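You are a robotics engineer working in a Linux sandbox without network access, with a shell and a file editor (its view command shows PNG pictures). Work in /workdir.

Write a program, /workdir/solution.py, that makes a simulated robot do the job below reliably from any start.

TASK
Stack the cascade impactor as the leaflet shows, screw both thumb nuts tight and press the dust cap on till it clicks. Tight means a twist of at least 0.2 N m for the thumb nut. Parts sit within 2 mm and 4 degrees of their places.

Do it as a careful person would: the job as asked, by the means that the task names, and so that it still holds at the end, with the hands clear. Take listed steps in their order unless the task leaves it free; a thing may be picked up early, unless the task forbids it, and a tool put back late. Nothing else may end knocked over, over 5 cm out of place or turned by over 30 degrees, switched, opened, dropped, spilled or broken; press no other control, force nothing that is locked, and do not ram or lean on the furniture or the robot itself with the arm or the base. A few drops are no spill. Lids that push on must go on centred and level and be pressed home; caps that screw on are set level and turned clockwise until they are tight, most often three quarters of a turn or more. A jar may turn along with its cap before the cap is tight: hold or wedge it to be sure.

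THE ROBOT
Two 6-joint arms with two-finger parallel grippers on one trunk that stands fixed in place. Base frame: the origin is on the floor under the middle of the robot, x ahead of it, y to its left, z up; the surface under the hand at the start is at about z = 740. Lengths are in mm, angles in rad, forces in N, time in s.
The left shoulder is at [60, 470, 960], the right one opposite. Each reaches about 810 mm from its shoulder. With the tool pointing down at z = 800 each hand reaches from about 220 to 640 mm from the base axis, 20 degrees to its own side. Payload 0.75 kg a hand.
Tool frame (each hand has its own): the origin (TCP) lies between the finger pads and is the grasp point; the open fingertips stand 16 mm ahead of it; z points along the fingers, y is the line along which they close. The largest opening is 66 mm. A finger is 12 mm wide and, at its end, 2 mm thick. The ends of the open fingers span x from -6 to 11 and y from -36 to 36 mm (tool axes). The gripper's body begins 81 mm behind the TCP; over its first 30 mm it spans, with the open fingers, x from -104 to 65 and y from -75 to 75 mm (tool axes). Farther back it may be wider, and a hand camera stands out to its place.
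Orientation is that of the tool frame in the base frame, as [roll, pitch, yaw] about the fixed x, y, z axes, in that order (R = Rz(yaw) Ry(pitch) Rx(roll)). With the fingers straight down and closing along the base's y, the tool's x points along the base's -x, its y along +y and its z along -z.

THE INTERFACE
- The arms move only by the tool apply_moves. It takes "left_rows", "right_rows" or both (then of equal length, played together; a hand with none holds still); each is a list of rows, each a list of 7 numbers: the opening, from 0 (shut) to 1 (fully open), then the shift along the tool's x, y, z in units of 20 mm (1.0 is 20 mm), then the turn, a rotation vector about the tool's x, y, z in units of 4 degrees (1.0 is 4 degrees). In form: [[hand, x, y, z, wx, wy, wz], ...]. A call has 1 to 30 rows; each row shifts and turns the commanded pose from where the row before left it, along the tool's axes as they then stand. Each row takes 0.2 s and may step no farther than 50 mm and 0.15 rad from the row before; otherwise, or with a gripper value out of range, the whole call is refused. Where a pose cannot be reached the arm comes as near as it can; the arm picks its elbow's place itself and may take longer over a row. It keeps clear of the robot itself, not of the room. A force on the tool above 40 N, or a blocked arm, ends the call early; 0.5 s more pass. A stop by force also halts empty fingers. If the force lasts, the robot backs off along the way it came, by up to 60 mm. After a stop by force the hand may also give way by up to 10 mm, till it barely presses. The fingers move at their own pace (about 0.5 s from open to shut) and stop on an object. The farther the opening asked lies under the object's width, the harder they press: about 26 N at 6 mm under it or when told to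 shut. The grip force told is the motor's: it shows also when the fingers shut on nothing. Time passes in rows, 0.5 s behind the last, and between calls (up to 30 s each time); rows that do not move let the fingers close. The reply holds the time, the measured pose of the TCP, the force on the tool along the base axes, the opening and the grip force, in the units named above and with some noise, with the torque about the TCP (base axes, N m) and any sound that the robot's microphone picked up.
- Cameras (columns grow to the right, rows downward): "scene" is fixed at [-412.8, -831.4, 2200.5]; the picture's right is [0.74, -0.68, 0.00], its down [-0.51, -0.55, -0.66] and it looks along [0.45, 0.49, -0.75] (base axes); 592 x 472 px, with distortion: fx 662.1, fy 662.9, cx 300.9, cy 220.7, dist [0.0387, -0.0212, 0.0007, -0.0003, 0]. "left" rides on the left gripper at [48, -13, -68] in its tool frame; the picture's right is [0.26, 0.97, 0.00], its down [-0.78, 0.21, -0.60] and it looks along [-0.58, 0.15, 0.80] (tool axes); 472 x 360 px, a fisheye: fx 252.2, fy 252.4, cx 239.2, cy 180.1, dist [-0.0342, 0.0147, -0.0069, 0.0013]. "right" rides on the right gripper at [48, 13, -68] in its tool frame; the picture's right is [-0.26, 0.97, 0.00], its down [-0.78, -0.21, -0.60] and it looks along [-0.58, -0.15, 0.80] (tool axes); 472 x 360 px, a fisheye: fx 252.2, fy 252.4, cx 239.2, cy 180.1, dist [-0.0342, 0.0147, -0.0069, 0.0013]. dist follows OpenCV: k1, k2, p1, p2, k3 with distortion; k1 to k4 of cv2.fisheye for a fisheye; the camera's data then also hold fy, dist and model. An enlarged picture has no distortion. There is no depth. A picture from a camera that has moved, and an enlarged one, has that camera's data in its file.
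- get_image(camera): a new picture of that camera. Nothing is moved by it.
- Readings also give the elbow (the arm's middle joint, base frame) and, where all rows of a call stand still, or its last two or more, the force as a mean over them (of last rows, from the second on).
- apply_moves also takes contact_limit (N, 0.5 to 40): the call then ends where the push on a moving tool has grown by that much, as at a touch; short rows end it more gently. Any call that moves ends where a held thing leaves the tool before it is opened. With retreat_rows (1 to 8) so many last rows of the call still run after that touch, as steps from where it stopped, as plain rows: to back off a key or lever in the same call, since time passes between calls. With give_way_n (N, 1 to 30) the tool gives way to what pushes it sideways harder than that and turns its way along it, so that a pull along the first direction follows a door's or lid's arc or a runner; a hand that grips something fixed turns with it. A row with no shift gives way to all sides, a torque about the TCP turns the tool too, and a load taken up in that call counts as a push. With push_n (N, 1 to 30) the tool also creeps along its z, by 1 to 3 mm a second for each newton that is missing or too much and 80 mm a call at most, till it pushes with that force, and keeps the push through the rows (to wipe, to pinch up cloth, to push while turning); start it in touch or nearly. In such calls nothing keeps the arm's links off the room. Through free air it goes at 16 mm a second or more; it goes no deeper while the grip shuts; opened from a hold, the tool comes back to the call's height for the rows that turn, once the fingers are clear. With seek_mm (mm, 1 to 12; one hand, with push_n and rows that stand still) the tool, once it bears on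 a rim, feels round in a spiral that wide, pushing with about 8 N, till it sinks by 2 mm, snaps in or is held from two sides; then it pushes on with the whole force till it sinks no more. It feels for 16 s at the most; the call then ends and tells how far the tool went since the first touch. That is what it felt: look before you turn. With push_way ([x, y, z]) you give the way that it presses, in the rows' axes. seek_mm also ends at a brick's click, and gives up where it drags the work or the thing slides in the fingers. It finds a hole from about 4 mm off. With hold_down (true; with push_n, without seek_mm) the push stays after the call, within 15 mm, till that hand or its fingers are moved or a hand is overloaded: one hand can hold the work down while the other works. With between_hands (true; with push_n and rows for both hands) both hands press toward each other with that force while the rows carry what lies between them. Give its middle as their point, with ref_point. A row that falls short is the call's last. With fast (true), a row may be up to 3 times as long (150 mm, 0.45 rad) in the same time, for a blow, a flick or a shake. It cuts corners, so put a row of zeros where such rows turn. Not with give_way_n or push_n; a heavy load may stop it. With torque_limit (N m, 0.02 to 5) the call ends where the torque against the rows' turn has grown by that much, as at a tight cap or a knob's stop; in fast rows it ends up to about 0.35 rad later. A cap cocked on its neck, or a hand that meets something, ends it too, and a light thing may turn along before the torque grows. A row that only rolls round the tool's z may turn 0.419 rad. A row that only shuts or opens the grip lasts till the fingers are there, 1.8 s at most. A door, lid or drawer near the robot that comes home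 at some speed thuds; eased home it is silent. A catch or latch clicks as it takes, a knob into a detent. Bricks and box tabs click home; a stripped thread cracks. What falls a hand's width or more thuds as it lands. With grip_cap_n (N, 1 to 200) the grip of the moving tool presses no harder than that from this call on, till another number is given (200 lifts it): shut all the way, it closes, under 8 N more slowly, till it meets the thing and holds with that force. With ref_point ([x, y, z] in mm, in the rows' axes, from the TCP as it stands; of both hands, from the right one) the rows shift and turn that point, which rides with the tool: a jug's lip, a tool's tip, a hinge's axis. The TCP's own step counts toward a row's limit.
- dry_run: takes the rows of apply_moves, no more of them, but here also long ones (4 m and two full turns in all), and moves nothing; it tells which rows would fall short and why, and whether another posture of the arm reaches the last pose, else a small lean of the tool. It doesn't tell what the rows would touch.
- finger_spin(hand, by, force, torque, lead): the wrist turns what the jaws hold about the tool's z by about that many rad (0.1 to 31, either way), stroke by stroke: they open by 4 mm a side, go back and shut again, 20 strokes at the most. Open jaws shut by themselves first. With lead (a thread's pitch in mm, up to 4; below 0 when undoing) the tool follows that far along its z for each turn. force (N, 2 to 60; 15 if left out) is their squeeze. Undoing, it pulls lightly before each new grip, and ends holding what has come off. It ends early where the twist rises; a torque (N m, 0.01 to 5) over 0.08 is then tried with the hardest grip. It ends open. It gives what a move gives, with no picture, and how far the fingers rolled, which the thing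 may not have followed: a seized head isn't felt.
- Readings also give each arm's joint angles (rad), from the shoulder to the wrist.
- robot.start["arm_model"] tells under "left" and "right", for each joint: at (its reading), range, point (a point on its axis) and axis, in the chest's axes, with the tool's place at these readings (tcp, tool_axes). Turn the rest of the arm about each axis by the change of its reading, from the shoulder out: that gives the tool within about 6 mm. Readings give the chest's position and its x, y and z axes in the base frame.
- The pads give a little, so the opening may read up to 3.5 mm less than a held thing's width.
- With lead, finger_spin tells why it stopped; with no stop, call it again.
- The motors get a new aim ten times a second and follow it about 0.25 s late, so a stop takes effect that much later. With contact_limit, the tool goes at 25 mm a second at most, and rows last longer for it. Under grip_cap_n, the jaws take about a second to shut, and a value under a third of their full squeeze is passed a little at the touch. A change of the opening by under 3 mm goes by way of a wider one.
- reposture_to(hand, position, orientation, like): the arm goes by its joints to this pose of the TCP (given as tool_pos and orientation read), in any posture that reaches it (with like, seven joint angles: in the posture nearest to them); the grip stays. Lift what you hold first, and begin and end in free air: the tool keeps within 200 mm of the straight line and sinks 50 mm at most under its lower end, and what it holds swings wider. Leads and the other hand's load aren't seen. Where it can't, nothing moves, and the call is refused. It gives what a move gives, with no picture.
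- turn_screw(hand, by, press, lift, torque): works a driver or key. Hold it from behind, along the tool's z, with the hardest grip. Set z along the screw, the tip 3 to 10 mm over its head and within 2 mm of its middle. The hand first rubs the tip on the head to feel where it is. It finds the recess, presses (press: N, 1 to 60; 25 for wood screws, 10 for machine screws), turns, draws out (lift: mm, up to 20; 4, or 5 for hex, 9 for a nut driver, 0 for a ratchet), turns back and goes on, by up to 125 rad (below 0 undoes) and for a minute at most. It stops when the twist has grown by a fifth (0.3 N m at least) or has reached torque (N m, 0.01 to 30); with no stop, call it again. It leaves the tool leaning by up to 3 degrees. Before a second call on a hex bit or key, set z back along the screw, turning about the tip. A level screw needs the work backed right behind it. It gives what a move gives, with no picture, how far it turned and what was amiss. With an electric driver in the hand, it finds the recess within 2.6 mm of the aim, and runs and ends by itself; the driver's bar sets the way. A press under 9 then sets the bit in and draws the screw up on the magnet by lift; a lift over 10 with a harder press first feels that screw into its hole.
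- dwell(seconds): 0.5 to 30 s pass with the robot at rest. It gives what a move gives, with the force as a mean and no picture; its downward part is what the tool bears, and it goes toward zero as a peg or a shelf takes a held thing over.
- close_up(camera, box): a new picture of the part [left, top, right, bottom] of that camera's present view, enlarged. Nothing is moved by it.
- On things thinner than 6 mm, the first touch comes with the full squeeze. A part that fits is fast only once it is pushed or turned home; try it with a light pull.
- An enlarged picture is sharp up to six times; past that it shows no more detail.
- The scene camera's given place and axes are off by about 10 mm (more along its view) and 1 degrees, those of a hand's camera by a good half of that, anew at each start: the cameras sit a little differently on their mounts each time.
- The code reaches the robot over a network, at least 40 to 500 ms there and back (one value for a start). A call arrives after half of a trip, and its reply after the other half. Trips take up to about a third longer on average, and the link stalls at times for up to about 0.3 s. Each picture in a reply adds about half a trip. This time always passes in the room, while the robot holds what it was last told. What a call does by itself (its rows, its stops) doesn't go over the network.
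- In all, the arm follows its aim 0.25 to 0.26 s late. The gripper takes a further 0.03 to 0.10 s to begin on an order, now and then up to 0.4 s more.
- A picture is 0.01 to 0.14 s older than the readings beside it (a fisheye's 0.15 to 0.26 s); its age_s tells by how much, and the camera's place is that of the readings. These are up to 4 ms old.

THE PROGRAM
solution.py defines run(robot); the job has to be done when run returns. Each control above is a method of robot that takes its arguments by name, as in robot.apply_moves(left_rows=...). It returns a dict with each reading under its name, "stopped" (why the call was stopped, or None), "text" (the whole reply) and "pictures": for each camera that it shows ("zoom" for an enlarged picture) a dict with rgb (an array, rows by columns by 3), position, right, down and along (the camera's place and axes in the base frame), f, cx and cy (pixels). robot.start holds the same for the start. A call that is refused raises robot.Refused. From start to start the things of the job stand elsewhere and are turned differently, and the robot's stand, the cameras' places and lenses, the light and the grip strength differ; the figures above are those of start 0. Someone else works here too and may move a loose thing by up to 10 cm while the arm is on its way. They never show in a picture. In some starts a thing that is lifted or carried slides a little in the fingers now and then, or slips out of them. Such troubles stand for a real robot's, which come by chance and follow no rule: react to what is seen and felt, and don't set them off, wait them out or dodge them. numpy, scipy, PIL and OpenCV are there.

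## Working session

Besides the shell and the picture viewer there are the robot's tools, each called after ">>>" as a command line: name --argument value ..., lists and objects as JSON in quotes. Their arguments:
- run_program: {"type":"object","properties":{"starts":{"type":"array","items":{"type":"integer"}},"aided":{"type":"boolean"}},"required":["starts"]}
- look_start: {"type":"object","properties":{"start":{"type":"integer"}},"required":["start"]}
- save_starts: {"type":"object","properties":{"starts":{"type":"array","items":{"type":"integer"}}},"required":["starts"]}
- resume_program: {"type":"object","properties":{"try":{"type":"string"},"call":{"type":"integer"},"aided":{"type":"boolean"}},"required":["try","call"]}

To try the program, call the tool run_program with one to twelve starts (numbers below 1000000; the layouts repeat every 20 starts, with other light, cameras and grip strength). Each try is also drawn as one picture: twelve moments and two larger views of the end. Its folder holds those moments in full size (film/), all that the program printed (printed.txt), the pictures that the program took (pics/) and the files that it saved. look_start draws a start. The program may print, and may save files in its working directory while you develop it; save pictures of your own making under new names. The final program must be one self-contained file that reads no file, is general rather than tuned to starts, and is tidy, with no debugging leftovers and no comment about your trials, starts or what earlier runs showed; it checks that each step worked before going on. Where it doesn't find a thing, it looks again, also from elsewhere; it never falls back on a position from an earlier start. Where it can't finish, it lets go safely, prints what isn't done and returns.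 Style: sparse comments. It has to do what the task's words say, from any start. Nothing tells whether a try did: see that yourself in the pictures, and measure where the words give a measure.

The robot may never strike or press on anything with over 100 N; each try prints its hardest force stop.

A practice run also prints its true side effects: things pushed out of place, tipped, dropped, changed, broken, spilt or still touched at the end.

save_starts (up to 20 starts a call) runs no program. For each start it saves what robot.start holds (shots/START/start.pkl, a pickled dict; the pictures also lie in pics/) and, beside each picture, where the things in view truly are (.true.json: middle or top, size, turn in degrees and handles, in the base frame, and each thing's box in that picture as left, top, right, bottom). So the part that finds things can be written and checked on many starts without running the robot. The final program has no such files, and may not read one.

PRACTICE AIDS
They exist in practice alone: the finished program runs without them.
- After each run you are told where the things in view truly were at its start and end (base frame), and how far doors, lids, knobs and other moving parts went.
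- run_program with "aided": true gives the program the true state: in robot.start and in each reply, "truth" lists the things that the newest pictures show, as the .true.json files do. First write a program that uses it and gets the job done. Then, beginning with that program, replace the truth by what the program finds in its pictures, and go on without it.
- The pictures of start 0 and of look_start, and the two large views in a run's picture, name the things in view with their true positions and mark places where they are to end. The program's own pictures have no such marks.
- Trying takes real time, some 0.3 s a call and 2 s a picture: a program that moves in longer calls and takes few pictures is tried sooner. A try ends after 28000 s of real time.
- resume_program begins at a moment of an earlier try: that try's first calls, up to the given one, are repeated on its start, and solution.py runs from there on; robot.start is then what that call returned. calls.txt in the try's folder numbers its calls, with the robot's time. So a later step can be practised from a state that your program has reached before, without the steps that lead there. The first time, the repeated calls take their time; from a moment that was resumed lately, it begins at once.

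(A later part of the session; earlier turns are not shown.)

>>> run_program --starts '[68,73,74,53,80,81,82,85,91,97,3010,3007]' --aided true

```text
start 68: the program ran to its end; ended at 1664 s after 823 calls; force stops 0; side effects: none; picture: runs/030_start68/film.png
truly, at the start (base frame, mm): impactor base middle [415.0, -28.0, 834.0], turned 101.0 degrees; filter holder middle [582.0, -264.0, 748.0], turned -49.0 degrees; collection plate middle [482.0, -192.0, 748.0], turned -89.0 degrees; jet stage middle [554.0, 347.0, 749.0], turned -34.0 degrees; collection plate middle [457.0, 369.0, 748.0], turned 92.0 degrees; jet stage middle [328.0, -239.0, 749.0], turned 82.0 degrees; collection plate middle [368.0, 131.0, 748.0], turned 20.0 degrees; jet stage middle [334.0, 300.0, 749.0], turned -100.0 degrees; collection plate middle [284.0, 121.0, 748.0], turned 151.0 degrees; jet stage middle [409.0, -191.0, 749.0], turned 157.0 degrees; inlet cone middle [482.0, 193.0, 767.0], turned -89.0 degrees; yoke bar middle [302.0, 2.0, 744.0], turned -106.0 degrees; thumb nut middle [253.0, -321.0, 747.0], turned -164.0 degrees; thumb nut middle [335.0, -144.0, 747.0], turned 68.0 degrees; dust cap middle [457.0, -386.0, 748.0], turned 154.0 degrees; leaflet middle [583.0, 20.0, 888.0], turned -90.0 degrees
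truly, at the end (base frame, mm): impactor base middle [418.0, -28.0, 834.0], turned 101.0 degrees; filter holder middle [417.0, -28.0, 783.0], turned -50.0 degrees; collection plate middle [417.0, -29.0, 844.0], turned -69.0 degrees; jet stage middle [418.0, -29.0, 806.0], turned -38.0 degrees; collection plate middle [418.0, -29.0, 794.0], turned 30.0 degrees; jet stage middle [417.0, -30.0, 831.0], turned 162.0 degrees; collection plate middle [417.0, -29.0, 819.0], turned -17.0 degrees; jet stage middle [417.0, -29.0, 856.0], turned -174.0 degrees; collection plate middle [417.0, -29.0, 869.0], turned 82.0 degrees; jet stage middle [416.0, -28.0, 881.0], turned -177.0 degrees; inlet cone middle [417.0, -28.0, 913.0], turned -111.0 degrees; yoke bar middle [417.0, -29.0, 913.0], turned -80.0 degrees; thumb nut middle [427.0, -75.0, 925.0], turned 94.0 degrees; thumb nut middle [409.0, 19.0, 925.0], turned 5.0 degrees; dust cap middle [417.0, -28.0, 938.0], turned -107.0 degrees; impinger head middle [322.0, 770.0, 803.0], turned -90.0 degrees
The impactor is stacked, both nuts are tight and the cap is on.

start 73: the program ran to its end; ended at 2372 s after 989 calls; force stops 0; side effects: none; picture: runs/030_start73/film.png
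truly, at the start (base frame, mm): impactor base middle [410.0, 20.0, 834.0], turned -90.0 degrees; filter holder middle [447.0, -222.0, 748.0], turned 15.0 degrees; collection plate middle [335.0, -272.0, 748.0], turned 35.0 degrees; jet stage middle [529.0, 314.0, 749.0], turned -139.0 degrees; collection plate middle [418.0, 238.0, 748.0], turned -135.0 degrees; jet stage middle [285.0, -121.0, 749.0], turned 81.0 degrees; collection plate middle [391.0, 157.0, 748.0], turned 6.0 degrees; jet stage middle [282.0, 240.0, 749.0], turned 23.0 degrees; collection plate middle [369.0, 333.0, 748.0], turned -74.0 degrees; jet stage middle [440.0, -105.0, 749.0], turned 164.0 degrees; inlet cone middle [462.0, 154.0, 767.0], turned -99.0 degrees; yoke bar middle [292.0, 11.0, 744.0], turned -59.0 degrees; thumb nut middle [488.0, -11.0, 747.0], turned -38.0 degrees; thumb nut middle [380.0, -134.0, 747.0], turned 88.0 degrees; dust cap middle [313.0, -346.0, 748.0], turned -77.0 degrees; leaflet middle [583.0, 20.0, 888.0], turned -90.0 degrees
truly, at the end (base frame, mm): impactor base middle [428.0, 22.0, 834.0], turned -79.0 degrees; filter holder middle [428.0, 21.0, 783.0], turned 49.0 degrees; collection plate middle [427.0, 21.0, 844.0], turned 115.0 degrees; jet stage middle [428.0, 20.0, 806.0], turned -158.0 degrees; collection plate middle [428.0, 21.0, 819.0], turned -164.0 degrees; jet stage middle [427.0, 21.0, 831.0], turned 179.0 degrees; collection plate middle [428.0, 21.0, 794.0], turned -4.0 degrees; jet stage middle [427.0, 21.0, 856.0], turned -56.0 degrees; collection plate middle [427.0, 21.0, 869.0], turned -118.0 degrees; jet stage middle [427.0, 21.0, 881.0], turned 171.0 degrees; inlet cone middle [427.0, 22.0, 913.0], turned -92.0 degrees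; yoke bar middle [428.0, 21.0, 913.0], turned -79.0 degrees; thumb nut middle [437.0, -26.0, 925.0], turned -57.0 degrees; thumb nut middle [418.0, 69.0, 925.0], turned -72.0 degrees; dust cap middle [427.0, 22.0, 938.0], turned 9.0 degrees; impinger head middle [322.0, 770.0, 803.0], turned -90.0 degrees
Setback: the inlet cone does not go in
Setback: the base is not where it was pushed
The impactor is stacked, both nuts are tight and the cap is on.

start 74: the program ran to its end; ended at 1914 s after 906 calls; force stops 0; side effects: none; picture: runs/030_start74/film.png
truly, at the start (base frame, mm): impactor base middle [404.0, 26.0, 834.0], turned -56.0 degrees; filter holder middle [537.0, -419.0, 748.0], turned 146.0 degrees; collection plate middle [445.0, -219.0, 748.0], turned 2.0 degrees; jet stage middle [538.0, 175.0, 749.0], turned 171.0 degrees; collection plate middle [414.0, 166.0, 748.0], turned 102.0 degrees; jet stage middle [417.0, -317.0, 749.0], turned 36.0 degrees; collection plate middle [247.0, 61.0, 748.0], turned -8.0 degrees; jet stage middle [291.0, 248.0, 749.0], turned -130.0 degrees; collection plate middle [305.0, 156.0, 748.0], turned -102.0 degrees; jet stage middle [286.0, -259.0, 749.0], turned 28.0 degrees; inlet cone middle [492.0, 256.0, 767.0], turned -41.0 degrees; yoke bar middle [295.0, -80.0, 744.0], turned -90.0 degrees; thumb nut middle [241.0, -45.0, 747.0], turned 17.0 degrees; thumb nut middle [347.0, -126.0, 747.0], turned 58.0 degrees; dust cap middle [424.0, -92.0, 748.0], turned -164.0 degrees; leaflet middle [583.0, -80.0, 888.0], turned -90.0 degrees
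truly, at the end (base frame, mm): impactor base middle [404.0, 27.0, 834.0], turned -54.0 degrees; filter holder middle [404.0, 28.0, 783.0], turned -140.0 degrees; collection plate middle [404.0, 28.0, 794.0], turned 45.0 degrees; jet stage middle [405.0, 28.0, 806.0], turned 133.0 degrees; collection plate middle [405.0, 27.0, 843.0], turned 127.0 degrees; jet stage middle [405.0, 27.0, 831.0], turned 111.0 degrees; collection plate middle [404.0, 28.0, 868.0], turned -78.0 degrees; jet stage middle [405.0, 28.0, 856.0], turned 174.0 degrees; collection plate middle [405.0, 27.0, 819.0], turned -135.0 degrees; jet stage middle [404.0, 28.0, 881.0], turned 150.0 degrees; inlet cone middle [404.0, 28.0, 913.0], turned -54.0 degrees; yoke bar middle [404.0, 28.0, 913.0], turned -55.0 degrees; thumb nut middle [376.0, 67.0, 925.0], turned 103.0 degrees; thumb nut middle [432.0, -12.0, 925.0], turned 6.0 degrees; dust cap middle [404.0, 28.0, 938.0], turned -130.0 degrees; head stand middle [235.0, 670.0, 788.0], turned 0.0 degrees
Setback: right arm: stopped in row 10 (right hand): the held thing left the tool; the commanded pose is now the measured one
The impactor is stacked, both nuts are tight and the cap is on.

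start 53: the program ran to its end; ended at 2570 s after 1153 calls; force stops 0; side effects: none; picture: runs/030_start53/film.png
truly, at the start (base frame, mm): impactor base middle [410.0, 20.0, 834.0], turned -90.0 degrees; filter holder middle [447.0, -222.0, 748.0], turned 15.0 degrees; collection plate middle [335.0, -272.0, 748.0], turned 35.0 degrees; jet stage middle [529.0, 314.0, 749.0], turned -139.0 degrees; collection plate middle [418.0, 238.0, 748.0], turned -135.0 degrees; jet stage middle [285.0, -121.0, 749.0], turned 81.0 degrees; collection plate middle [391.0, 157.0, 748.0], turned 6.0 degrees; jet stage middle [282.0, 240.0, 749.0], turned 23.0 degrees; collection plate middle [369.0, 333.0, 748.0], turned -74.0 degrees; jet stage middle [440.0, -105.0, 749.0], turned 164.0 degrees; inlet cone middle [462.0, 154.0, 767.0], turned -99.0 degrees; yoke bar middle [292.0, 11.0, 744.0], turned -59.0 degrees; thumb nut middle [488.0, -11.0, 747.0], turned -38.0 degrees; thumb nut middle [380.0, -134.0, 747.0], turned 88.0 degrees; dust cap middle [313.0, -346.0, 748.0], turned -77.0 degrees; leaflet middle [583.0, 20.0, 888.0], turned -90.0 degrees
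truly, at the end (base frame, mm): impactor base middle [419.0, 35.0, 834.0], turned -95.0 degrees; filter holder middle [419.0, 34.0, 783.0], turned 40.0 degrees; collection plate middle [419.0, 34.0, 794.0], turned 117.0 degrees; jet stage middle [419.0, 35.0, 806.0], turned -173.0 degrees; collection plate middle [419.0, 35.0, 819.0], turned 168.0 degrees; jet stage middle [419.0, 35.0, 831.0], turned 158.0 degrees; collection plate middle [417.0, 35.0, 869.0], turned -65.0 degrees; jet stage middle [418.0, 35.0, 856.0], turned -71.0 degrees; collection plate middle [418.0, 35.0, 844.0], turned -154.0 degrees; jet stage middle [417.0, 35.0, 881.0], turned 161.0 degrees; inlet cone middle [418.0, 35.0, 913.0], turned -96.0 degrees; yoke bar middle [418.0, 35.0, 913.0], turned -95.0 degrees; thumb nut middle [414.0, -13.0, 925.0], turned 2.0 degrees; thumb nut middle [423.0, 83.0, 925.0], turned 85.0 degrees; dust cap middle [418.0, 35.0, 938.0], turned -34.0 degrees; impinger head middle [322.0, 770.0, 803.0], turned -90.0 degrees
Setback: the collection plate is not where it was
Setback: the base is not where it was
The impactor is stacked, both nuts are tight and the cap is on.

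start 80: the program ran to its end; ended at 2532 s after 1045 calls; force stops 0; side effects: none; picture: runs/030_start80/film.png
truly, at the start (base frame, mm): impactor base middle [441.0, 63.0, 834.0], turned -88.0 degrees; filter holder middle [566.0, -339.0, 748.0], turned -139.0 degrees; collection plate middle [363.0, -236.0, 748.0], turned 32.0 degrees; jet stage middle [497.0, 300.0, 749.0], turned -19.0 degrees; collection plate middle [438.0, 184.0, 748.0], turned -95.0 degrees; jet stage middle [296.0, -61.0, 749.0], turned -5.0 degrees; collection plate middle [270.0, 242.0, 748.0], turned -176.0 degrees; jet stage middle [340.0, 203.0, 749.0], turned -87.0 degrees; collection plate middle [302.0, 73.0, 748.0], turned 170.0 degrees; jet stage middle [376.0, -347.0, 749.0], turned 7.0 degrees; inlet cone middle [402.0, 333.0, 767.0], turned -3.0 degrees; yoke bar middle [410.0, -120.0, 744.0], turned -37.0 degrees; thumb nut middle [489.0, -417.0, 747.0], turned 107.0 degrees; thumb nut middle [264.0, -233.0, 747.0], turned 154.0 degrees; dust cap middle [454.0, -216.0, 748.0], turned 80.0 degrees; leaflet middle [575.0, -32.0, 888.0], turned -89.0 degrees
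truly, at the end (base frame, mm): impactor base middle [439.0, 63.0, 834.0], turned -88.0 degrees; filter holder middle [440.0, 63.0, 783.0], turned -127.0 degrees; collection plate middle [440.0, 62.0, 794.0], turned 99.0 degrees; jet stage middle [440.0, 62.0, 806.0], turned -58.0 degrees; collection plate middle [439.0, 62.0, 819.0], turned -96.0 degrees; jet stage middle [439.0, 62.0, 831.0], turned 75.0 degrees; collection plate middle [440.0, 62.0, 844.0], turned 78.0 degrees; jet stage middle [439.0, 62.0, 856.0], turned -132.0 degrees; collection plate middle [439.0, 62.0, 869.0], turned 104.0 degrees; jet stage middle [439.0, 63.0, 881.0], turned 68.0 degrees; inlet cone middle [438.0, 63.0, 913.0], turned -32.0 degrees; yoke bar middle [439.0, 63.0, 913.0], turned -88.0 degrees; thumb nut middle [441.0, 15.0, 925.0], turned -106.0 degrees; thumb nut middle [438.0, 111.0, 925.0], turned 64.0 degrees; dust cap middle [438.0, 63.0, 938.0], turned 139.0 degrees; impinger head middle [322.0, 720.0, 803.0], turned -90.0 degrees
Setback: right arm: stopped in row 9 (right hand): the held thing left the tool; the commanded pose is now the measured one
Setback: the thumb nut has slid too far in the fingers
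The impactor is stacked, both nuts are tight and the cap is on.

start 81: the program ran to its end; ended at 1728 s after 802 calls; force stops 0; side effects: none; picture: runs/030_start81/film.png
truly, at the start (base frame, mm): impactor base middle [396.0, -98.0, 834.0], turned -11.0 degrees; filter holder middle [250.0, -470.0, 748.0], turned 11.0 degrees; collection plate middle [432.0, -286.0, 748.0], turned 88.0 degrees; jet stage middle [480.0, 32.0, 749.0], turned 177.0 degrees; collection plate middle [264.0, 7.0, 748.0], turned 65.0 degrees; jet stage middle [413.0, -213.0, 749.0], turned 15.0 degrees; collection plate middle [267.0, 216.0, 748.0], turned 90.0 degrees; jet stage middle [443.0, 203.0, 749.0], turned -60.0 degrees; collection plate middle [400.0, 29.0, 748.0], turned 110.0 degrees; jet stage middle [538.0, -387.0, 749.0], turned -119.0 degrees; inlet cone middle [405.0, 124.0, 767.0], turned -95.0 degrees; yoke bar middle [259.0, -122.0, 744.0], turned 94.0 degrees; thumb nut middle [307.0, -221.0, 747.0], turned -169.0 degrees; thumb nut middle [299.0, -318.0, 747.0], turned -39.0 degrees; dust cap middle [467.0, -345.0, 748.0], turned -145.0 degrees; leaflet middle [583.0, -80.0, 888.0], turned -90.0 degrees
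truly, at the end (base frame, mm): impactor base middle [397.0, -99.0, 834.0], turned -11.0 degrees; filter holder middle [396.0, -99.0, 783.0], turned -28.0 degrees; collection plate middle [397.0, -100.0, 843.0], turned 62.0 degrees; jet stage middle [396.0, -99.0, 806.0], turned -134.0 degrees; collection plate middle [396.0, -99.0, 794.0], turned 93.0 degrees; jet stage middle [397.0, -100.0, 831.0], turned 13.0 degrees; collection plate middle [396.0, -100.0, 819.0], turned 139.0 degrees; jet stage middle [397.0, -100.0, 856.0], turned -87.0 degrees; collection plate middle [396.0, -99.0, 868.0], turned 88.0 degrees; jet stage middle [397.0, -99.0, 881.0], turned -118.0 degrees; inlet cone middle [397.0, -100.0, 913.0], turned -101.0 degrees; yoke bar middle [396.0, -100.0, 913.0], turned -12.0 degrees; thumb nut middle [350.0, -90.0, 925.0], turned 169.0 degrees; thumb nut middle [444.0, -109.0, 925.0], turned -113.0 degrees; dust cap middle [397.0, -100.0, 938.0], turned -104.0 degrees; impinger head middle [322.0, 670.0, 803.0], turned -90.0 degrees
Setback: the red stage is not where it was
The impactor is stacked, both nuts are tight and the cap is on.

start 82: the program ran to its end; ended at 2166 s after 970 calls; force stops 0; side effects: none; picture: runs/030_start82/film.png
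truly, at the start (base frame, mm): impactor base middle [378.0, 24.0, 834.0], turned -153.0 degrees; filter holder middle [209.0, -167.0, 748.0], turned -61.0 degrees; collection plate middle [233.0, -289.0, 748.0], turned -90.0 degrees; jet stage middle [360.0, 392.0, 749.0], turned -71.0 degrees; collection plate middle [366.0, 300.0, 748.0], turned -166.0 degrees; jet stage middle [376.0, -346.0, 749.0], turned -100.0 degrees; collection plate middle [343.0, 196.0, 748.0], turned -93.0 degrees; jet stage middle [276.0, 325.0, 749.0], turned 89.0 degrees; collection plate middle [235.0, 184.0, 748.0], turned 152.0 degrees; jet stage middle [333.0, -159.0, 749.0], turned 44.0 degrees; inlet cone middle [491.0, 274.0, 767.0], turned 176.0 degrees; yoke bar middle [234.0, 67.0, 744.0], turned 62.0 degrees; thumb nut middle [378.0, -238.0, 747.0], turned -138.0 degrees; thumb nut middle [444.0, -242.0, 747.0], turned -144.0 degrees; dust cap middle [277.0, -87.0, 748.0], turned -70.0 degrees; leaflet middle [533.0, 20.0, 888.0], turned -90.0 degrees
truly, at the end (base frame, mm): impactor base middle [378.0, 26.0, 834.0], turned -154.0 degrees; filter holder middle [378.0, 26.0, 783.0], turned 172.0 degrees; collection plate middle [378.0, 26.0, 869.0], turned -141.0 degrees; jet stage middle [377.0, 26.0, 806.0], turned -58.0 degrees; collection plate middle [377.0, 26.0, 819.0], turned -132.0 degrees; jet stage middle [377.0, 27.0, 831.0], turned 55.0 degrees; collection plate middle [377.0, 27.0, 844.0], turned -65.0 degrees; jet stage middle [377.0, 26.0, 856.0], turned 126.0 degrees; collection plate middle [377.0, 26.0, 794.0], turned -137.0 degrees; jet stage middle [378.0, 26.0, 881.0], turned 38.0 degrees; inlet cone middle [378.0, 26.0, 913.0], turned 175.0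 degrees; yoke bar middle [378.0, 26.0, 913.0], turned 26.0 degrees; thumb nut middle [335.0, 5.0, 925.0], turned -95.0 degrees; thumb nut middle [421.0, 47.0, 925.0], turned -162.0 degrees; dust cap middle [378.0, 26.0, 938.0], turned -44.0 degrees; impinger head middle [272.0, 770.0, 803.0], turned -90.0 degrees
Setback: left arm: stopped in row 12 (left hand): the held thing left the tool; the commanded pose is now the measured one
The impactor is stacked, both nuts are tight and the cap is on.

start 85: the program ran to its end; ended at 1929 s after 931 calls; force stops 0; side effects: none; picture: runs/030_start85/film.png
truly, at the start (base frame, mm): impactor base middle [497.0, -2.0, 834.0], turned -99.0 degrees; filter holder middle [517.0, -155.0, 748.0], turned -103.0 degrees; collection plate middle [332.0, -165.0, 748.0], turned 16.0 degrees; jet stage middle [540.0, 382.0, 749.0], turned 95.0 degrees; collection plate middle [511.0, 275.0, 748.0], turned 114.0 degrees; jet stage middle [403.0, -270.0, 749.0], turned -24.0 degrees; collection plate middle [385.0, -85.0, 748.0], turned -16.0 degrees; jet stage middle [432.0, 378.0, 749.0], turned -173.0 degrees; collection plate middle [342.0, 234.0, 748.0], turned 49.0 degrees; jet stage middle [317.0, -303.0, 749.0], turned 48.0 degrees; inlet cone middle [529.0, 166.0, 767.0], turned 77.0 degrees; yoke bar middle [359.0, 72.0, 744.0], turned 27.0 degrees; thumb nut middle [406.0, -355.0, 747.0], turned 160.0 degrees; thumb nut middle [422.0, -165.0, 747.0], turned -12.0 degrees; dust cap middle [476.0, -322.0, 748.0], turned 96.0 degrees; leaflet middle [640.0, 0.0, 888.0], turned -90.0 degrees
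truly, at the end (base frame, mm): impactor base middle [509.0, 2.0, 834.0], turned -109.0 degrees; filter holder middle [509.0, 2.0, 783.0], turned -109.0 degrees; collection plate middle [509.0, 1.0, 843.0], turned 68.0 degrees; jet stage middle [510.0, 2.0, 806.0], turned 46.0 degrees; collection plate middle [510.0, 2.0, 819.0], turned 65.0 degrees; jet stage middle [510.0, 1.0, 831.0], turned 30.0 degrees; collection plate middle [510.0, 2.0, 794.0], turned -13.0 degrees; jet stage middle [509.0, 1.0, 856.0], turned 94.0 degrees; collection plate middle [509.0, 1.0, 868.0], turned -32.0 degrees; jet stage middle [509.0, 1.0, 881.0], turned 105.0 degrees; inlet cone middle [509.0, 1.0, 913.0], turned 47.0 degrees; yoke bar middle [509.0, 2.0, 913.0], turned 71.0 degrees; thumb nut middle [524.0, 48.0, 925.0], turned 155.0 degrees; thumb nut middle [493.0, -43.0, 925.0], turned -106.0 degrees; dust cap middle [509.0, 1.0, 939.0], turned 162.0 degrees
Setback: left arm cannot reach [524.  51. 942.]
The impactor is stacked, both nuts are tight and the cap is on.

start 91: the program ran to its end; ended at 1918 s after 875 calls; force stops 0; side effects: none; picture: runs/030_start91/film.png
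truly, at the start (base frame, mm): impactor base middle [393.0, -24.0, 834.0], turned -71.0 degrees; filter holder middle [420.0, -346.0, 748.0], turned 27.0 degrees; collection plate middle [461.0, -164.0, 748.0], turned 71.0 degrees; jet stage middle [281.0, 342.0, 749.0], turned 134.0 degrees; collection plate middle [314.0, 229.0, 748.0], turned 177.0 degrees; jet stage middle [302.0, -179.0, 749.0], turned -111.0 degrees; collection plate middle [275.0, 140.0, 748.0], turned 116.0 degrees; jet stage middle [580.0, 258.0, 749.0], turned 139.0 degrees; collection plate middle [371.0, 123.0, 748.0], turned 112.0 degrees; jet stage middle [521.0, -281.0, 749.0], turned -92.0 degrees; inlet cone middle [467.0, 134.0, 767.0], turned -87.0 degrees; yoke bar middle [263.0, 24.0, 744.0], turned 84.0 degrees; thumb nut middle [592.0, -300.0, 747.0], turned 115.0 degrees; thumb nut middle [425.0, -238.0, 747.0], turned 24.0 degrees; dust cap middle [257.0, -332.0, 748.0], turned 165.0 degrees; leaflet middle [583.0, -30.0, 888.0], turned -90.0 degrees
truly, at the end (base frame, mm): impactor base middle [393.0, -24.0, 834.0], turned -72.0 degrees; filter holder middle [393.0, -24.0, 783.0], turned 76.0 degrees; collection plate middle [393.0, -24.0, 794.0], turned 89.0 degrees; jet stage middle [393.0, -24.0, 806.0], turned 58.0 degrees; collection plate middle [394.0, -25.0, 843.0], turned 113.0 degrees; jet stage middle [393.0, -25.0, 831.0], turned -87.0 degrees; collection plate middle [393.0, -24.0, 868.0], turned 50.0 degrees; jet stage middle [393.0, -24.0, 856.0], turned 58.0 degrees; collection plate middle [393.0, -24.0, 819.0], turned 100.0 degrees; jet stage middle [393.0, -24.0, 881.0], turned -25.0 degrees; inlet cone middle [393.0, -24.0, 913.0], turned -99.0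 degrees; yoke bar middle [393.0, -23.0, 913.0], turned 108.0 degrees; thumb nut middle [409.0, -69.0, 925.0], turned 136.0 degrees; thumb nut middle [378.0, 22.0, 925.0], turned 65.0 degrees; dust cap middle [393.0, -24.0, 938.0], turned -47.0 degrees; impinger head middle [322.0, 720.0, 803.0], turned -90.0 degrees
Setback: right arm: stopped in row 18 (right hand): the held thing left the tool; the commanded pose is now the measured one
The impactor is stacked, both nuts are tight and the cap is on.

start 97: the program ran to its end; ended at 1859 s after 949 calls; force stops 0; side effects: none; picture: runs/030_start97/film.png
truly, at the start (base frame, mm): impactor base middle [479.0, -62.0, 834.0], turned -92.0 degrees; filter holder middle [372.0, -202.0, 748.0], turned 49.0 degrees; collection plate middle [507.0, -218.0, 748.0], turned 78.0 degrees; jet stage middle [620.0, 255.0, 749.0], turned -151.0 degrees; collection plate middle [339.0, 225.0, 748.0], turned 78.0 degrees; jet stage middle [340.0, -312.0, 749.0], turned 16.0 degrees; collection plate middle [433.0, 116.0, 748.0], turned -168.0 degrees; jet stage middle [471.0, 249.0, 749.0], turned -72.0 degrees; collection plate middle [313.0, 139.0, 748.0], turned -37.0 degrees; jet stage middle [419.0, -330.0, 749.0], turned -76.0 degrees; inlet cone middle [540.0, 80.0, 767.0], turned -90.0 degrees; yoke bar middle [317.0, -84.0, 744.0], turned -90.0 degrees; thumb nut middle [395.0, 24.0, 747.0], turned -68.0 degrees; thumb nut middle [495.0, -445.0, 747.0], turned -89.0 degrees; dust cap middle [424.0, -487.0, 748.0], turned -14.0 degrees; leaflet middle [640.0, -70.0, 888.0], turned -90.0 degrees
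truly, at the end (base frame, mm): impactor base middle [475.0, -60.0, 834.0], turned -90.0 degrees; filter holder middle [476.0, -60.0, 783.0], turned 91.0 degrees; collection plate middle [476.0, -60.0, 794.0], turned 94.0 degrees; jet stage middle [477.0, -60.0, 806.0], turned -171.0 degrees; collection plate middle [475.0, -60.0, 844.0], turned -17.0 degrees; jet stage middle [476.0, -60.0, 831.0], turned 85.0 degrees; collection plate middle [476.0, -60.0, 819.0], turned 163.0 degrees; jet stage middle [475.0, -60.0, 856.0], turned -129.0 degrees; collection plate middle [475.0, -60.0, 869.0], turned -112.0 degrees; jet stage middle [474.0, -60.0, 881.0], turned -43.0 degrees; inlet cone middle [474.0, -60.0, 913.0], turned -131.0 degrees; yoke bar middle [475.0, -60.0, 913.0], turned -90.0 degrees; thumb nut middle [476.0, -108.0, 925.0], turned -114.0 degrees; thumb nut middle [475.0, -12.0, 925.0], turned -16.0 degrees; dust cap middle [474.0, -60.0, 939.0], turned 95.0 degrees; impinger head middle [314.0, 670.0, 803.0], turned 90.0 degrees
Setback: the inlet cone is not where it was
The impactor is stacked, both nuts are tight and the cap is on.

start 3010: the program ran to its end; ended at 2153 s after 1001 calls; force stops 0; side effects: none; picture: runs/030_start3010/film.png
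truly, at the start (base frame, mm): impactor base middle [460.0, -80.0, 834.0], turned -90.0 degrees; filter holder middle [320.0, -382.0, 748.0], turned 110.0 degrees; collection plate middle [504.0, -200.0, 748.0], turned 161.0 degrees; jet stage middle [614.0, 262.0, 749.0], turned -31.0 degrees; collection plate middle [441.0, 154.0, 748.0], turned -95.0 degrees; jet stage middle [332.0, -223.0, 749.0], turned -9.0 degrees; collection plate middle [504.0, 64.0, 748.0], turned -144.0 degrees; jet stage middle [312.0, 193.0, 749.0], turned 169.0 degrees; collection plate middle [451.0, 255.0, 748.0], turned -118.0 degrees; jet stage middle [493.0, -349.0, 749.0], turned -115.0 degrees; inlet cone middle [569.0, 144.0, 767.0], turned 89.0 degrees; yoke bar middle [326.0, -2.0, 744.0], turned 133.0 degrees; thumb nut middle [359.0, -302.0, 747.0], turned 76.0 degrees; thumb nut middle [343.0, -125.0, 747.0], turned 70.0 degrees; dust cap middle [429.0, -409.0, 748.0], turned 132.0 degrees; leaflet middle [624.0, -134.0, 888.0], turned -92.0 degrees
truly, at the end (base frame, mm): impactor base middle [455.0, -78.0, 834.0], turned -91.0 degrees; filter holder middle [455.0, -78.0, 783.0], turned -171.0 degrees; collection plate middle [455.0, -77.0, 869.0], turned 151.0 degrees; jet stage middle [456.0, -77.0, 806.0], turned -61.0 degrees; collection plate middle [456.0, -77.0, 794.0], turned -155.0 degrees; jet stage middle [455.0, -76.0, 831.0], turned 49.0 degrees; collection plate middle [456.0, -77.0, 819.0], turned -150.0 degrees; jet stage middle [456.0, -76.0, 856.0], turned 88.0 degrees; collection plate middle [456.0, -76.0, 844.0], turned -131.0 degrees; jet stage middle [455.0, -77.0, 881.0], turned -83.0 degrees; inlet cone middle [455.0, -78.0, 913.0],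 turned 69.0 degrees; yoke bar middle [455.0, -78.0, 913.0], turned 88.0 degrees; thumb nut middle [454.0, -126.0, 925.0], turned 46.0 degrees; thumb nut middle [456.0, -30.0, 925.0], turned 6.0 degrees; dust cap middle [455.0, -78.0, 938.0], turned -118.0 degrees; impinger head middle [314.0, 670.0, 803.0], turned 90.0 degrees
Setback: left arm: injected drop
Setback: injected setback
done 16

start 3007: the program ran to its end; ended at 1580 s after 713 calls; force stops 0; side effects: none; picture: runs/030_start3007/film.png
truly, at the start (base frame, mm): impactor base middle [422.0, 72.0, 834.0], turned -9.0 degrees; filter holder middle [405.0, -168.0, 748.0], turned -96.0 degrees; collection plate middle [449.0, -53.0, 748.0], turned -163.0 degrees; jet stage middle [426.0, 292.0, 749.0], turned 49.0 degrees; collection plate middle [455.0, 396.0, 748.0], turned -30.0 degrees; jet stage middle [412.0, -285.0, 749.0], turned 165.0 degrees; collection plate middle [353.0, 419.0, 748.0], turned -87.0 degrees; jet stage middle [420.0, 209.0, 749.0], turned -173.0 degrees; collection plate middle [345.0, 213.0, 748.0], turned 170.0 degrees; jet stage middle [509.0, -257.0, 749.0], turned 41.0 degrees; inlet cone middle [282.0, 296.0, 767.0], turned -127.0 degrees; yoke bar middle [252.0, 95.0, 744.0], turned -93.0 degrees; thumb nut middle [341.0, -184.0, 747.0], turned -125.0 degrees; thumb nut middle [274.0, -227.0, 747.0], turned -143.0 degrees; dust cap middle [372.0, -76.0, 748.0], turned 70.0 degrees; leaflet middle [574.0, 94.0, 888.0], turned -90.0 degrees
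truly, at the end (base frame, mm): impactor base middle [422.0, 72.0, 834.0], turned -8.0 degrees; filter holder middle [422.0, 72.0, 783.0], turned -133.0 degrees; collection plate middle [423.0, 72.0, 843.0], turned -155.0 degrees; jet stage middle [422.0, 72.0, 806.0], turned 46.0 degrees; collection plate middle [422.0, 72.0, 794.0], turned -42.0 degrees; jet stage middle [422.0, 72.0, 831.0], turned 133.0 degrees; collection plate middle [422.0, 72.0, 819.0], turned -76.0 degrees; jet stage middle [423.0, 72.0, 856.0], turned -175.0 degrees; collection plate middle [423.0, 72.0, 868.0], turned -174.0 degrees; jet stage middle [423.0, 72.0, 881.0], turned 58.0 degrees; inlet cone middle [423.0, 71.0, 913.0], turned -105.0 degrees; yoke bar middle [252.0, 95.0, 744.0], turned -93.0 degrees; thumb nut middle [341.0, -184.0, 747.0], turned -125.0 degrees; thumb nut middle [274.0, -227.0, 747.0], turned -143.0 degrees; dust cap middle [372.0, -76.0, 748.0], turned 70.0 degrees; leaflet middle [574.0, 94.0, 888.0], turned -90.0 degrees
Setback: the filter holder is not where it was
Setback: left arm: injected drop
Setback: right arm: injected drop
Setback: left arm: injected drop
Setback: left arm: injected drop
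Setback: no way to bring the yoke bar to its place
Setback: no way to bring the yoke bar to its place
Setback: no way to bring the yoke bar to its place
Setback: no way to bring the yoke bar to its place
Setback: no way to bring the yoke bar to its place
Setback: no way to bring the yoke bar to its place
done 10
```

```bash
cd /workdir && ls && ls src && wc -l src/*.py && ls runs | tail -15 && cat tmp/pb.py && cat tmp/fs.py
```

```text
__pycache__
build.py
dev.py
ed.py
harness.py
mont.py
pics
plt.py
res.py
runs
shots
show.py
sm.py
solution.py
src
src_024
src_025
src_026
src_027
src_028
src_030
start0
tmp
tr.py
__pycache__
a_geom.py
b_cam.py
c_kin.py
d_shapes.py
e_fit.py
f_colour.py
g_world.py
h_arm.py
i_plan.py
j_hand.py
k_job.py
l_fit.py
    33 src/a_geom.py
    33 src/b_cam.py
    65 src/c_kin.py
   196 src/d_shapes.py
   151 src/e_fit.py
   114 src/f_colour.py
   385 src/g_world.py
   156 src/h_arm.py
   102 src/i_plan.py
   258 src/j_hand.py
   307 src/k_job.py
   402 src/l_fit.py
  2202 total
029_start71
029_start73
029_start74
030_start3007
030_start3010
030_start53
030_start68
030_start73
030_start74
030_start80
030_start81
030_start82
030_start85
030_start91
030_start97
import sys,glob;sys.path[:0]=['/workdir/src','/workdir']
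from harness import *
from l_fit import *
np.set_printoptions(precision=1,suppress=True,linewidth=200)
job=restore(glob.glob('runs/029_start73/state_14_*')[0]);world=job.world;base=world.base
heading,before=job.shoves[-1];print(len(job.shoves),np.degrees(heading),before[:3,3],world.x[base.slot])
far=difference(world.pose(base), before)[:3] @ rot_z(heading)[:, 0];print(far)
T=world.pose(base)
for far in (far,60,45):
  for k in range(4):
    h = yaw_of(T) + k * np.pi / 2
    if np.cos(h-heading)>-.7:continue
    way = rot_z(h)[:, 0]
    after = frame(None, far * way) @ T
    print(np.degrees(h),-apply(inv(world.leaflet) @ after, outline_points([SLAB]))[:, 0].max())
    for hand, lean in itertools.product(job.hands, np.radians((25, 35, 45, 52,60,68))):
        G, cloud = push_pose(T, h, lean), hand.cloud(PUSH_GAP)
        print(hand.arm.side,np.degrees(lean).round(),hand.rate([backed(G, 30, 40), backed(G, 10, 0)], cloud)[0],hand.rate([G, backed(G, -far - 12, 0)], cloud, [base])[0],[hand.reach(P,.03) is not None for P in (backed(G, 30, 40),G,backed(G, -far - 12, 0))])
import sys,glob;sys.path[:0]=['/workdir/src','/workdir']
from harness import *
from l_fit import *
np.set_printoptions(precision=1,suppress=True,linewidth=200)
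for f in sorted(glob.glob('runs/02[4579]_start*/state_14_*'),reverse=True)[:34]:
  try:job=restore(f)
  except Exception as e:print(f,e);continue
  world=job.world;o=[]
  def cl(step,put):
    T=backed(grip_pose(KINDS[step.name], job.seat(step)[:3, 3], put.heading, put.lean), 62, 0)
    q=put.hand.reach(T,0)
    return f'{put.hand.arm.side[0]}{np.degrees(put.lean):.0f}:'+('X' if q is None else f'{put.hand.clearance([q],put.hand.cloud(56)):.0f}')
  for k in ((3,4,5,8) if '74' in f else (3,8)):
    old=cheapest(puts[0] for puts in job.ways_in(STEPS[k], (57, 66, 75)))
    try:j,put=job.ring_grasp(k);new=f'{j}{cl(STEPS[j],put)}'
    except Setback:new='NONE'
    o.append(f'{k}[{cl(STEPS[k],old[0]) if old else "-"} > {new}]')
  print(f[5:16],*o,flush=True)
```

```bash
cd /workdir && cat src/k_job.py
```

```text
from j_hand import *

# Where each hand looks from: x, y outward, z, heading inward, lean.
OUTLOOKS = np.array([(380, 440, 1000, 1.5, -0.45), (420, 330, 1000, 1.2, -0.3), (300, 300, 1000, 1.6, -0.3),
                     (410, 170, 1010, 1.4, -0.2), (310, 120, 1010, 1.6, -0.15), (360, 30, 1020, 1.5, 0.0)])
OUTLOOK_SHIFTS = [(0, 0, 0, 0, 0), (15, -20, -10, -0.15, 0.08), (-15, 40, -10, 0.1, -0.1)]
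# A part's place on the base (along the rods' line, height) and how far above it the part first engages.
Step = namedtuple('Step', 'name along level entry')
STEPS = [Step('filter holder', 0, 35, SPIGOT), Step('collection plate', 0, 46, SPIGOT),
         Step('blue stage', 0, 57, SPIGOT), Step('collection plate', 0, 71, SPIGOT),
         Step('green stage', 0, 82, SPIGOT), Step('collection plate', 0, 96, SPIGOT),
         Step('yellow stage', 0, 107, SPIGOT), Step('collection plate', 0, 121, SPIGOT),
         Step('red stage', 0, 132, SPIGOT), Step('inlet cone', 0, 146, SPIGOT), Step('yoke bar', 0, 169, 32),
         Step('thumb nut', -ROD_OFFSET, 178, 11), Step('thumb nut', ROD_OFFSET, 178, 11), Step('dust cap', 0, 191, 10)]
Transfer = namedtuple('Transfer', 'cost thing take put')
Stand = namedtuple('Stand', 'cost hand pose sight q')
MIDDLE_LEAN, QUARTER = np.radians(8), np.pi / 2


def swing(take, put):
    """How far a load tips on the way between two postures."""
    side = take.hand.arm.side
    upright = forward(side, take.q)[2, :3]
    return np.arccos(min(forward(side, (take.q + put.q) / 2)[2, :3] @ upright, 1))


def transfers(thing, takes, puts):
    return [Transfer(take.cost + put.cost + 8 * swing(take, put) + joint_distance(take.q, put.q) / 400, thing, take, put)
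            for take in takes for put in puts]


def faces(grasp, sense, thing, T):
    return bool(not thing.sideways or sense * np.cos(grasp.heading - yaw_of(T)) > 0)


def next_tip(tip):
    """A part that lies on its head is first put on its side."""
    return QUARTER if tip > 2.25 else 0.0


def approach(G, step, hand):
    """Rings come in between the rods; other parts wait to one side, where they do not hide their place."""
    if step.entry == SPIGOT:
        return backed(G, 62, step.entry + 14)
    return backed(G, 0, TUBE_TOP + 13 - step.level) @ frame(None, (0, 25 * hand.arm.outward, 0))


def rate_delivery(G, step, hand, least=1.5, margin=0.03):
    cloud = hand.cloud(KINDS[step.name].width + 4)
    return hand.rate([approach(G, step, hand), backed(G, 0, step.entry + 9), G], cloud, (), least, margin)


class Bench:
    """Finds the parts on the table and gets them into a hand."""

    def __init__(self, robot):
        self.robot, self.world = robot, World()
        self.hands = [Hand(Arm(side, robot, self.world)) for side in SHOULDER]
        self.tours, self.shoves, self.part = 0, [], None

    def make_room(self, hand=None):
        for other in self.hands:
            if other is hand:
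                hand.arm.resync()
            else:
                other.park()

    def tour(self):
        """Pictures of the whole table, each time from somewhat different places."""
        views, outlooks = [], OUTLOOKS + OUTLOOK_SHIFTS[self.tours % len(OUTLOOK_SHIFTS)]
        for hand in self.hands:
            arm, own = hand.arm, []
            arm.opening = FULL_GAP
            for x, y, z, heading, lean in outlooks:
                arm.follow([inverse(arm.side, frame(leaning(-heading * arm.outward, lean), (x, y * arm.outward, z)))], 35.0)
                own.append(arm.look())
            arm.follow([arm.rest], 35.0)
            if not self.tours:
                self.world.find_mount(own)
            views += own
        for view in views:
            self.world.mask_fingers(view)
        self.tours += 1
        return views

    def prepare(self):
        for hand in self.hands:
            hand.arm.reposture(hand.arm.rest)
        self.world.survey(self.tour())
        for _ in range(2):
            if not all(thing.known for thing in self.world.things):
                self.world.review(self.tour())

    def go_round(self, point, leans, count):
        """Faces a point with a camera from several directions in turn; yields the hand that bears it."""
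        options, chosen = [], []
        for hand, heading, lean, far in itertools.product(self.hands, range(0, 360, 15), leans, (185, 260)):
            R = leaning(*np.radians([heading, lean]))
            camera = frame(R) @ self.world.mount[hand.arm.side]
            T = frame(R, point - apply(camera, (0, 0, far)))
            cost, q = hand.rate([T, T], hand.cloud(FULL_GAP), least=15.0)
            options.append(Stand(cost + far / 6, hand, T, camera[:3, 2], q))
        while len(chosen) < count and cheapest(options):
            best, *others = cheapest(options)
            chosen.append(best)
            options = [o._replace(cost=o.cost + 12 * (o.sight @ best.sight) ** 4) for o in others]
        for stand in sorted(chosen, key=lambda stand: (stand.hand.goal is None, stand.hand.arm.side, stand.q[5])):
            self.make_room(stand.hand)
            stand.hand.arm.opening = FULL_GAP
            stand.hand.travel(stand.pose)
            yield stand.hand

    def find(self, thing, points):
        """Looks closely at one point after another till the part is found."""
        for point in points:
            views = []
            for hand in self.go_round(point, (-25, -5, 15), 4):
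                hand.look()
                views.append(hand.view)
            if len(views) > 1 and self.world.examine(views, thing, point):
                return True
        return False

    def seat(self, step):
        return self.world.pose(self.world.base) @ frame(None, (step.along, 0, step.level))

    def deliveries(self, hand, step, lean):
        seat, found = self.seat(step), []
        if step.entry == SPIGOT:
            turns = [side + skew for side in (-90, 90) for skew in (0, -5, 5, -10, 10, -15, 15)]
        else:
            turns = range(0, 360, 180 if step.name == 'yoke bar' else 10)
        for heading in yaw_of(seat) + np.radians(turns):
            cost, q = rate_delivery(grip_pose(KINDS[step.name], seat[:3, 3], heading, lean), step, hand)
            found.append(Grasp(cost + 6 * lean**2 * (step.entry != SPIGOT), hand, heading, lean, q))
        return cheapest(found)[:4]

    def ways_in(self, step, ring_leans=(47, 52, 57)):
        leans = ring_leans if step.entry == SPIGOT else (0, 12, 24, 35, 45)
        found = [self.deliveries(hand, step, lean) for hand in self.hands for lean in np.radians(leans)]
        return [puts for puts in found if puts]

    def ways_off(self, thing, T):
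        for leans, rolls in (((-30, 0, 25, 45), [0]), (range(-40, 51, 10), [0, -0.11, 0.11])):
            found = [hand.grasps(thing, T, lean, rolls)[:6] for hand in self.hands for lean in np.radians(leans)]
            if any(found):
                return sorted((takes for takes in found if takes), key=lambda takes: takes[0].cost)[:6]
        return []

    def direct(self, thing, T, ways):
        return cheapest(t for puts in ways
                        for t in transfers(thing, puts[0].hand.grasps(thing, T, puts[0].lean), puts))[:1]

    def across(self, thing, ways, spot):
        return cheapest(t for takes in ways
                        for t in transfers(thing, takes, takes[0].hand.grasps(thing, spot, takes[0].lean)))[:1]

    def free_spots(self, thing):
        """Poses on the mat with room around them, nearest to the thing first."""
        world = self.world
        P = np.array([(x, y, TABLE + 7) for x in np.arange(280, world.leaflet[0, 3] - 50, 20) for y in range(-360, 361, 20)])
        room = np.minimum(world.room(thing, P), world.leaflet[0, 3] - P[:, 0]) - thing.kind.radius
        merit = np.where(room > 12, 6 * np.minimum(room, 45) - np.linalg.norm(P - world.pose(thing)[:3, 3], axis=1), -np.inf)
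        while merit.max() > -np.inf:
            x, y, _ = P[merit.argmax()]
            merit[np.linalg.norm(P[:, :2] - (x, y), axis=1) < 35] = -np.inf
            for yaw in thing.yaws(45):
                yield frame(rot_z(yaw), (x, y, TABLE))

    def relay(self, thing, ways, limit, twice=True):
        """A move across the table that leaves the thing better placed for these ways on, or the first of two such."""
        fair = min(puts[0].cost for puts in ways) + 3.5
        takes = self.ways_off(thing, self.world.pose(thing)) if limit > fair else []
        best, goals = None, []
        for spot in self.free_spots(thing):
            if not takes or limit < fair:
                break
            for onward in self.direct(thing, spot, ways):
                goals.append((onward.cost, spot))
                for move in self.across(thing, takes, spot) if onward.cost < limit else []:
                    best, limit = (move, spot), onward.cost - 0.5
        if limit == np.inf and goals and twice:
            beyond_reach = self.ways_off(thing, min(goals, key=lambda goal: goal[0])[1])
            return self.relay(thing, beyond_reach, limit, False) if beyond_reach else None
        return best

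    def next_move(self, step, things):
        """A transfer and its spot on the table, which is None where the part can go straight in."""
        ways = self.ways_in(step)
        plans = cheapest(t for thing in things for t in self.direct(thing, self.world.pose(thing), ways))
        for thing in things if ways else []:
            relay = self.relay(thing, ways, plans[0].cost - 4 if plans else np.inf)
            if relay:
                return relay
        return (plans[0], None) if plans else None

    def pushes(self, far, skews=(0.0,)):
        """Ways to push the base by one of its sides into free room, with the pose that it then has."""
        world, base = self.world, self.world.base
        T = world.pose(base)
        for skew, k in itertools.product(skews, range(4)):
            heading = yaw_of(T) + k * QUARTER + skew
            way = rot_z(heading)[:, 0]
            after, found = frame(None, far * way) @ T @ frame(rot_z(skew)), []
            room = [SLAB.distance(apply(inv(after), world.pose(t)[:3, 3])) - t.kind.radius
                    for t in world.on_table() if t is not base]
            room.append(-apply(inv(world.leaflet) @ after, outline_points([SLAB]))[:, 0].max())
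            for hand, lean in itertools.product(self.hands, np.radians((25, 35, 45, 52)) if min(room) > 8 else []):
                G, cloud = push_pose(T, heading, lean), hand.cloud(PUSH_GAP)
                cost, q = hand.rate([backed(G, 30, 40), backed(G, 10, 0)], cloud)
                found.append(Grasp(cost + hand.rate([G, backed(G, -far - 12, 0)], cloud, [base])[0], hand, heading, lean, q))
            yield from ((push, after) for push in cheapest(found)[:1])

    def make_way(self, step, things):
        """Pushes the base aside where that brings a part within reach."""
        world, base, helpful = self.world, self.world.base, []
        state = world.x.copy()
        for far, push, after in [(far, *option) for far in (45.0, 90.0) for option in self.pushes(far)]:
            world.x[base.slot][:2] = after[:2, 3]
            found = self.next_move(step, things)
            helpful += [(push.cost + found[0].cost + far / 45, push, far)] if found else []
        world.x = state
        if not helpful:
            raise Setback(f'no way to bring the {step.name} to its place')
        _, push, far = min(helpful, key=lambda option: option[0])
        self.make_room(push.hand)
        self.shoves.append((push.heading, world.pose(base)))
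        push.hand.shove(push, far)

    def push_back(self):
        while self.shoves:
            heading, before = self.shoves[-1]
            far = difference(self.world.pose(self.world.base), before)[:3] @ rot_z(heading)[:, 0]
            for push, _ in self.pushes(far, (0.0, -0.1, 0.1)) if far > 12 else []:
                if np.cos(push.heading - heading) < -0.7:
                    self.make_room(push.hand)
                    push.hand.shove(push, far)
                    break
            self.shoves.pop()

    def take(self, transfer):
        hand, self.part = transfer.take.hand, transfer.thing
        self.make_room(hand)
        note('==', transfer.thing.name, hand.arm.side, np.array([transfer.cost, transfer.take.cost, transfer.put.cost]), np.degrees([transfer.take.heading, transfer.put.heading, transfer.put.lean, transfer.take.roll, swing(transfer.take, transfer.put)]))  # dev
        hand.pick(transfer.thing, transfer.take)

    def ways_round(self, thing, T, after):
        """Grasps from which a hand can tip a part toward this angle, with the sense and size of the change in lean."""
        found, spare = [], max(QUARTER + after - thing.tip, 0.01)
        for hand, sense, start in itertools.product(self.hands, (1, -1), np.arange(0, spare, 0.39)):
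            for take in hand.grasps(thing, T, MIDDLE_LEAN + sense * (start - QUARTER / 2))[:2]:
                pitch = np.arctan2(abs(np.sin(thing.tip) * np.cos(take.heading - yaw_of(T))), np.cos(thing.tip))
                if faces(take, sense, thing, T):
                    found.append((take, sense, min(pitch - after, QUARTER)))
        return sorted(found, key=lambda way: way[0].cost)[:6]

    def righting(self, thing):
        """A transfer and its spot that tip a fallen part up, or else move it to where a hand can do so."""
        T, before = self.world.pose(thing), (thing.tip, thing.floor)
        for after in (next_tip(thing.tip), thing.tip):
            takes, moves = self.ways_round(thing, T, after), []
            thing.lay(after)
            for spot in self.free_spots(thing) if takes else []:
                onward = [way[0].cost for way in self.ways_round(thing, spot, next_tip(after))[:1]] if after else [0]
                for cost, (take, sense, turn) in itertools.product(onward, takes):
                    for put in take.hand.grasps(thing, spot, take.lean + sense * turn):
                        total = cost + take.cost + put.cost + joint_distance(take.q, put.q) / 400
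                        moves += [(Transfer(total, thing, take, put), spot)] * faces(put, sense, thing, spot)
                if any(move.cost < 6 + len(moves) / 40 for move, _ in moves):
                    break
            thing.lay(*before)
            if moves:
                return min(moves, key=lambda m: m[0].cost)
        raise Setback(f'no way to stand the {thing.name} up')

    def put_aside(self, hand):
        arm, thing = hand.arm, hand.arm.load
        self.world.put(thing, arm.pose @ arm.grip, 3.0)
        upright = np.clip(np.arctan2(-arm.grip[0, 2], -arm.grip[2, 2]), -0.6, 0.9)
        held = Grasp(0.0, hand, heading_of(arm.pose), upright, arm.q)
        moves = [(move, spot) for spot in itertools.islice(self.free_spots(thing), 24)
                 for move in self.across(thing, [[held]], spot)]
        if not moves:
            raise Setback(f'no free place for the {thing.name}')
        move, spot = min(moves, key=lambda m: m[0].cost)
        hand.set_down(move.put, spot)

    def fetch(self, step):
        """Picks up a part for this step, handing it on over the table where that helps."""
        things = [thing for thing in self.world.named(step.name) if thing.loose]
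        if not self.world.base.known:
            raise Setback('the base is not in sight')
        for _ in range(10):
            for thing in things:
                if (thing.doubtful or not thing.known) and not self.find(thing, self.world.traces(thing)):
                    raise Setback(f'the {step.name} is not in sight')
            fallen = [thing for thing in things if thing.fallen]
            plan = self.righting(fallen[0]) if fallen else self.next_move(step, things)
            if plan is None:
                self.make_way(step, things)
                continue
            move, spot = plan
            self.take(move)
            if spot is None:
                return move.put
            move.put.hand.set_down(move.put, spot)
        raise Setback(f'the {step.name} does not get within reach')
```

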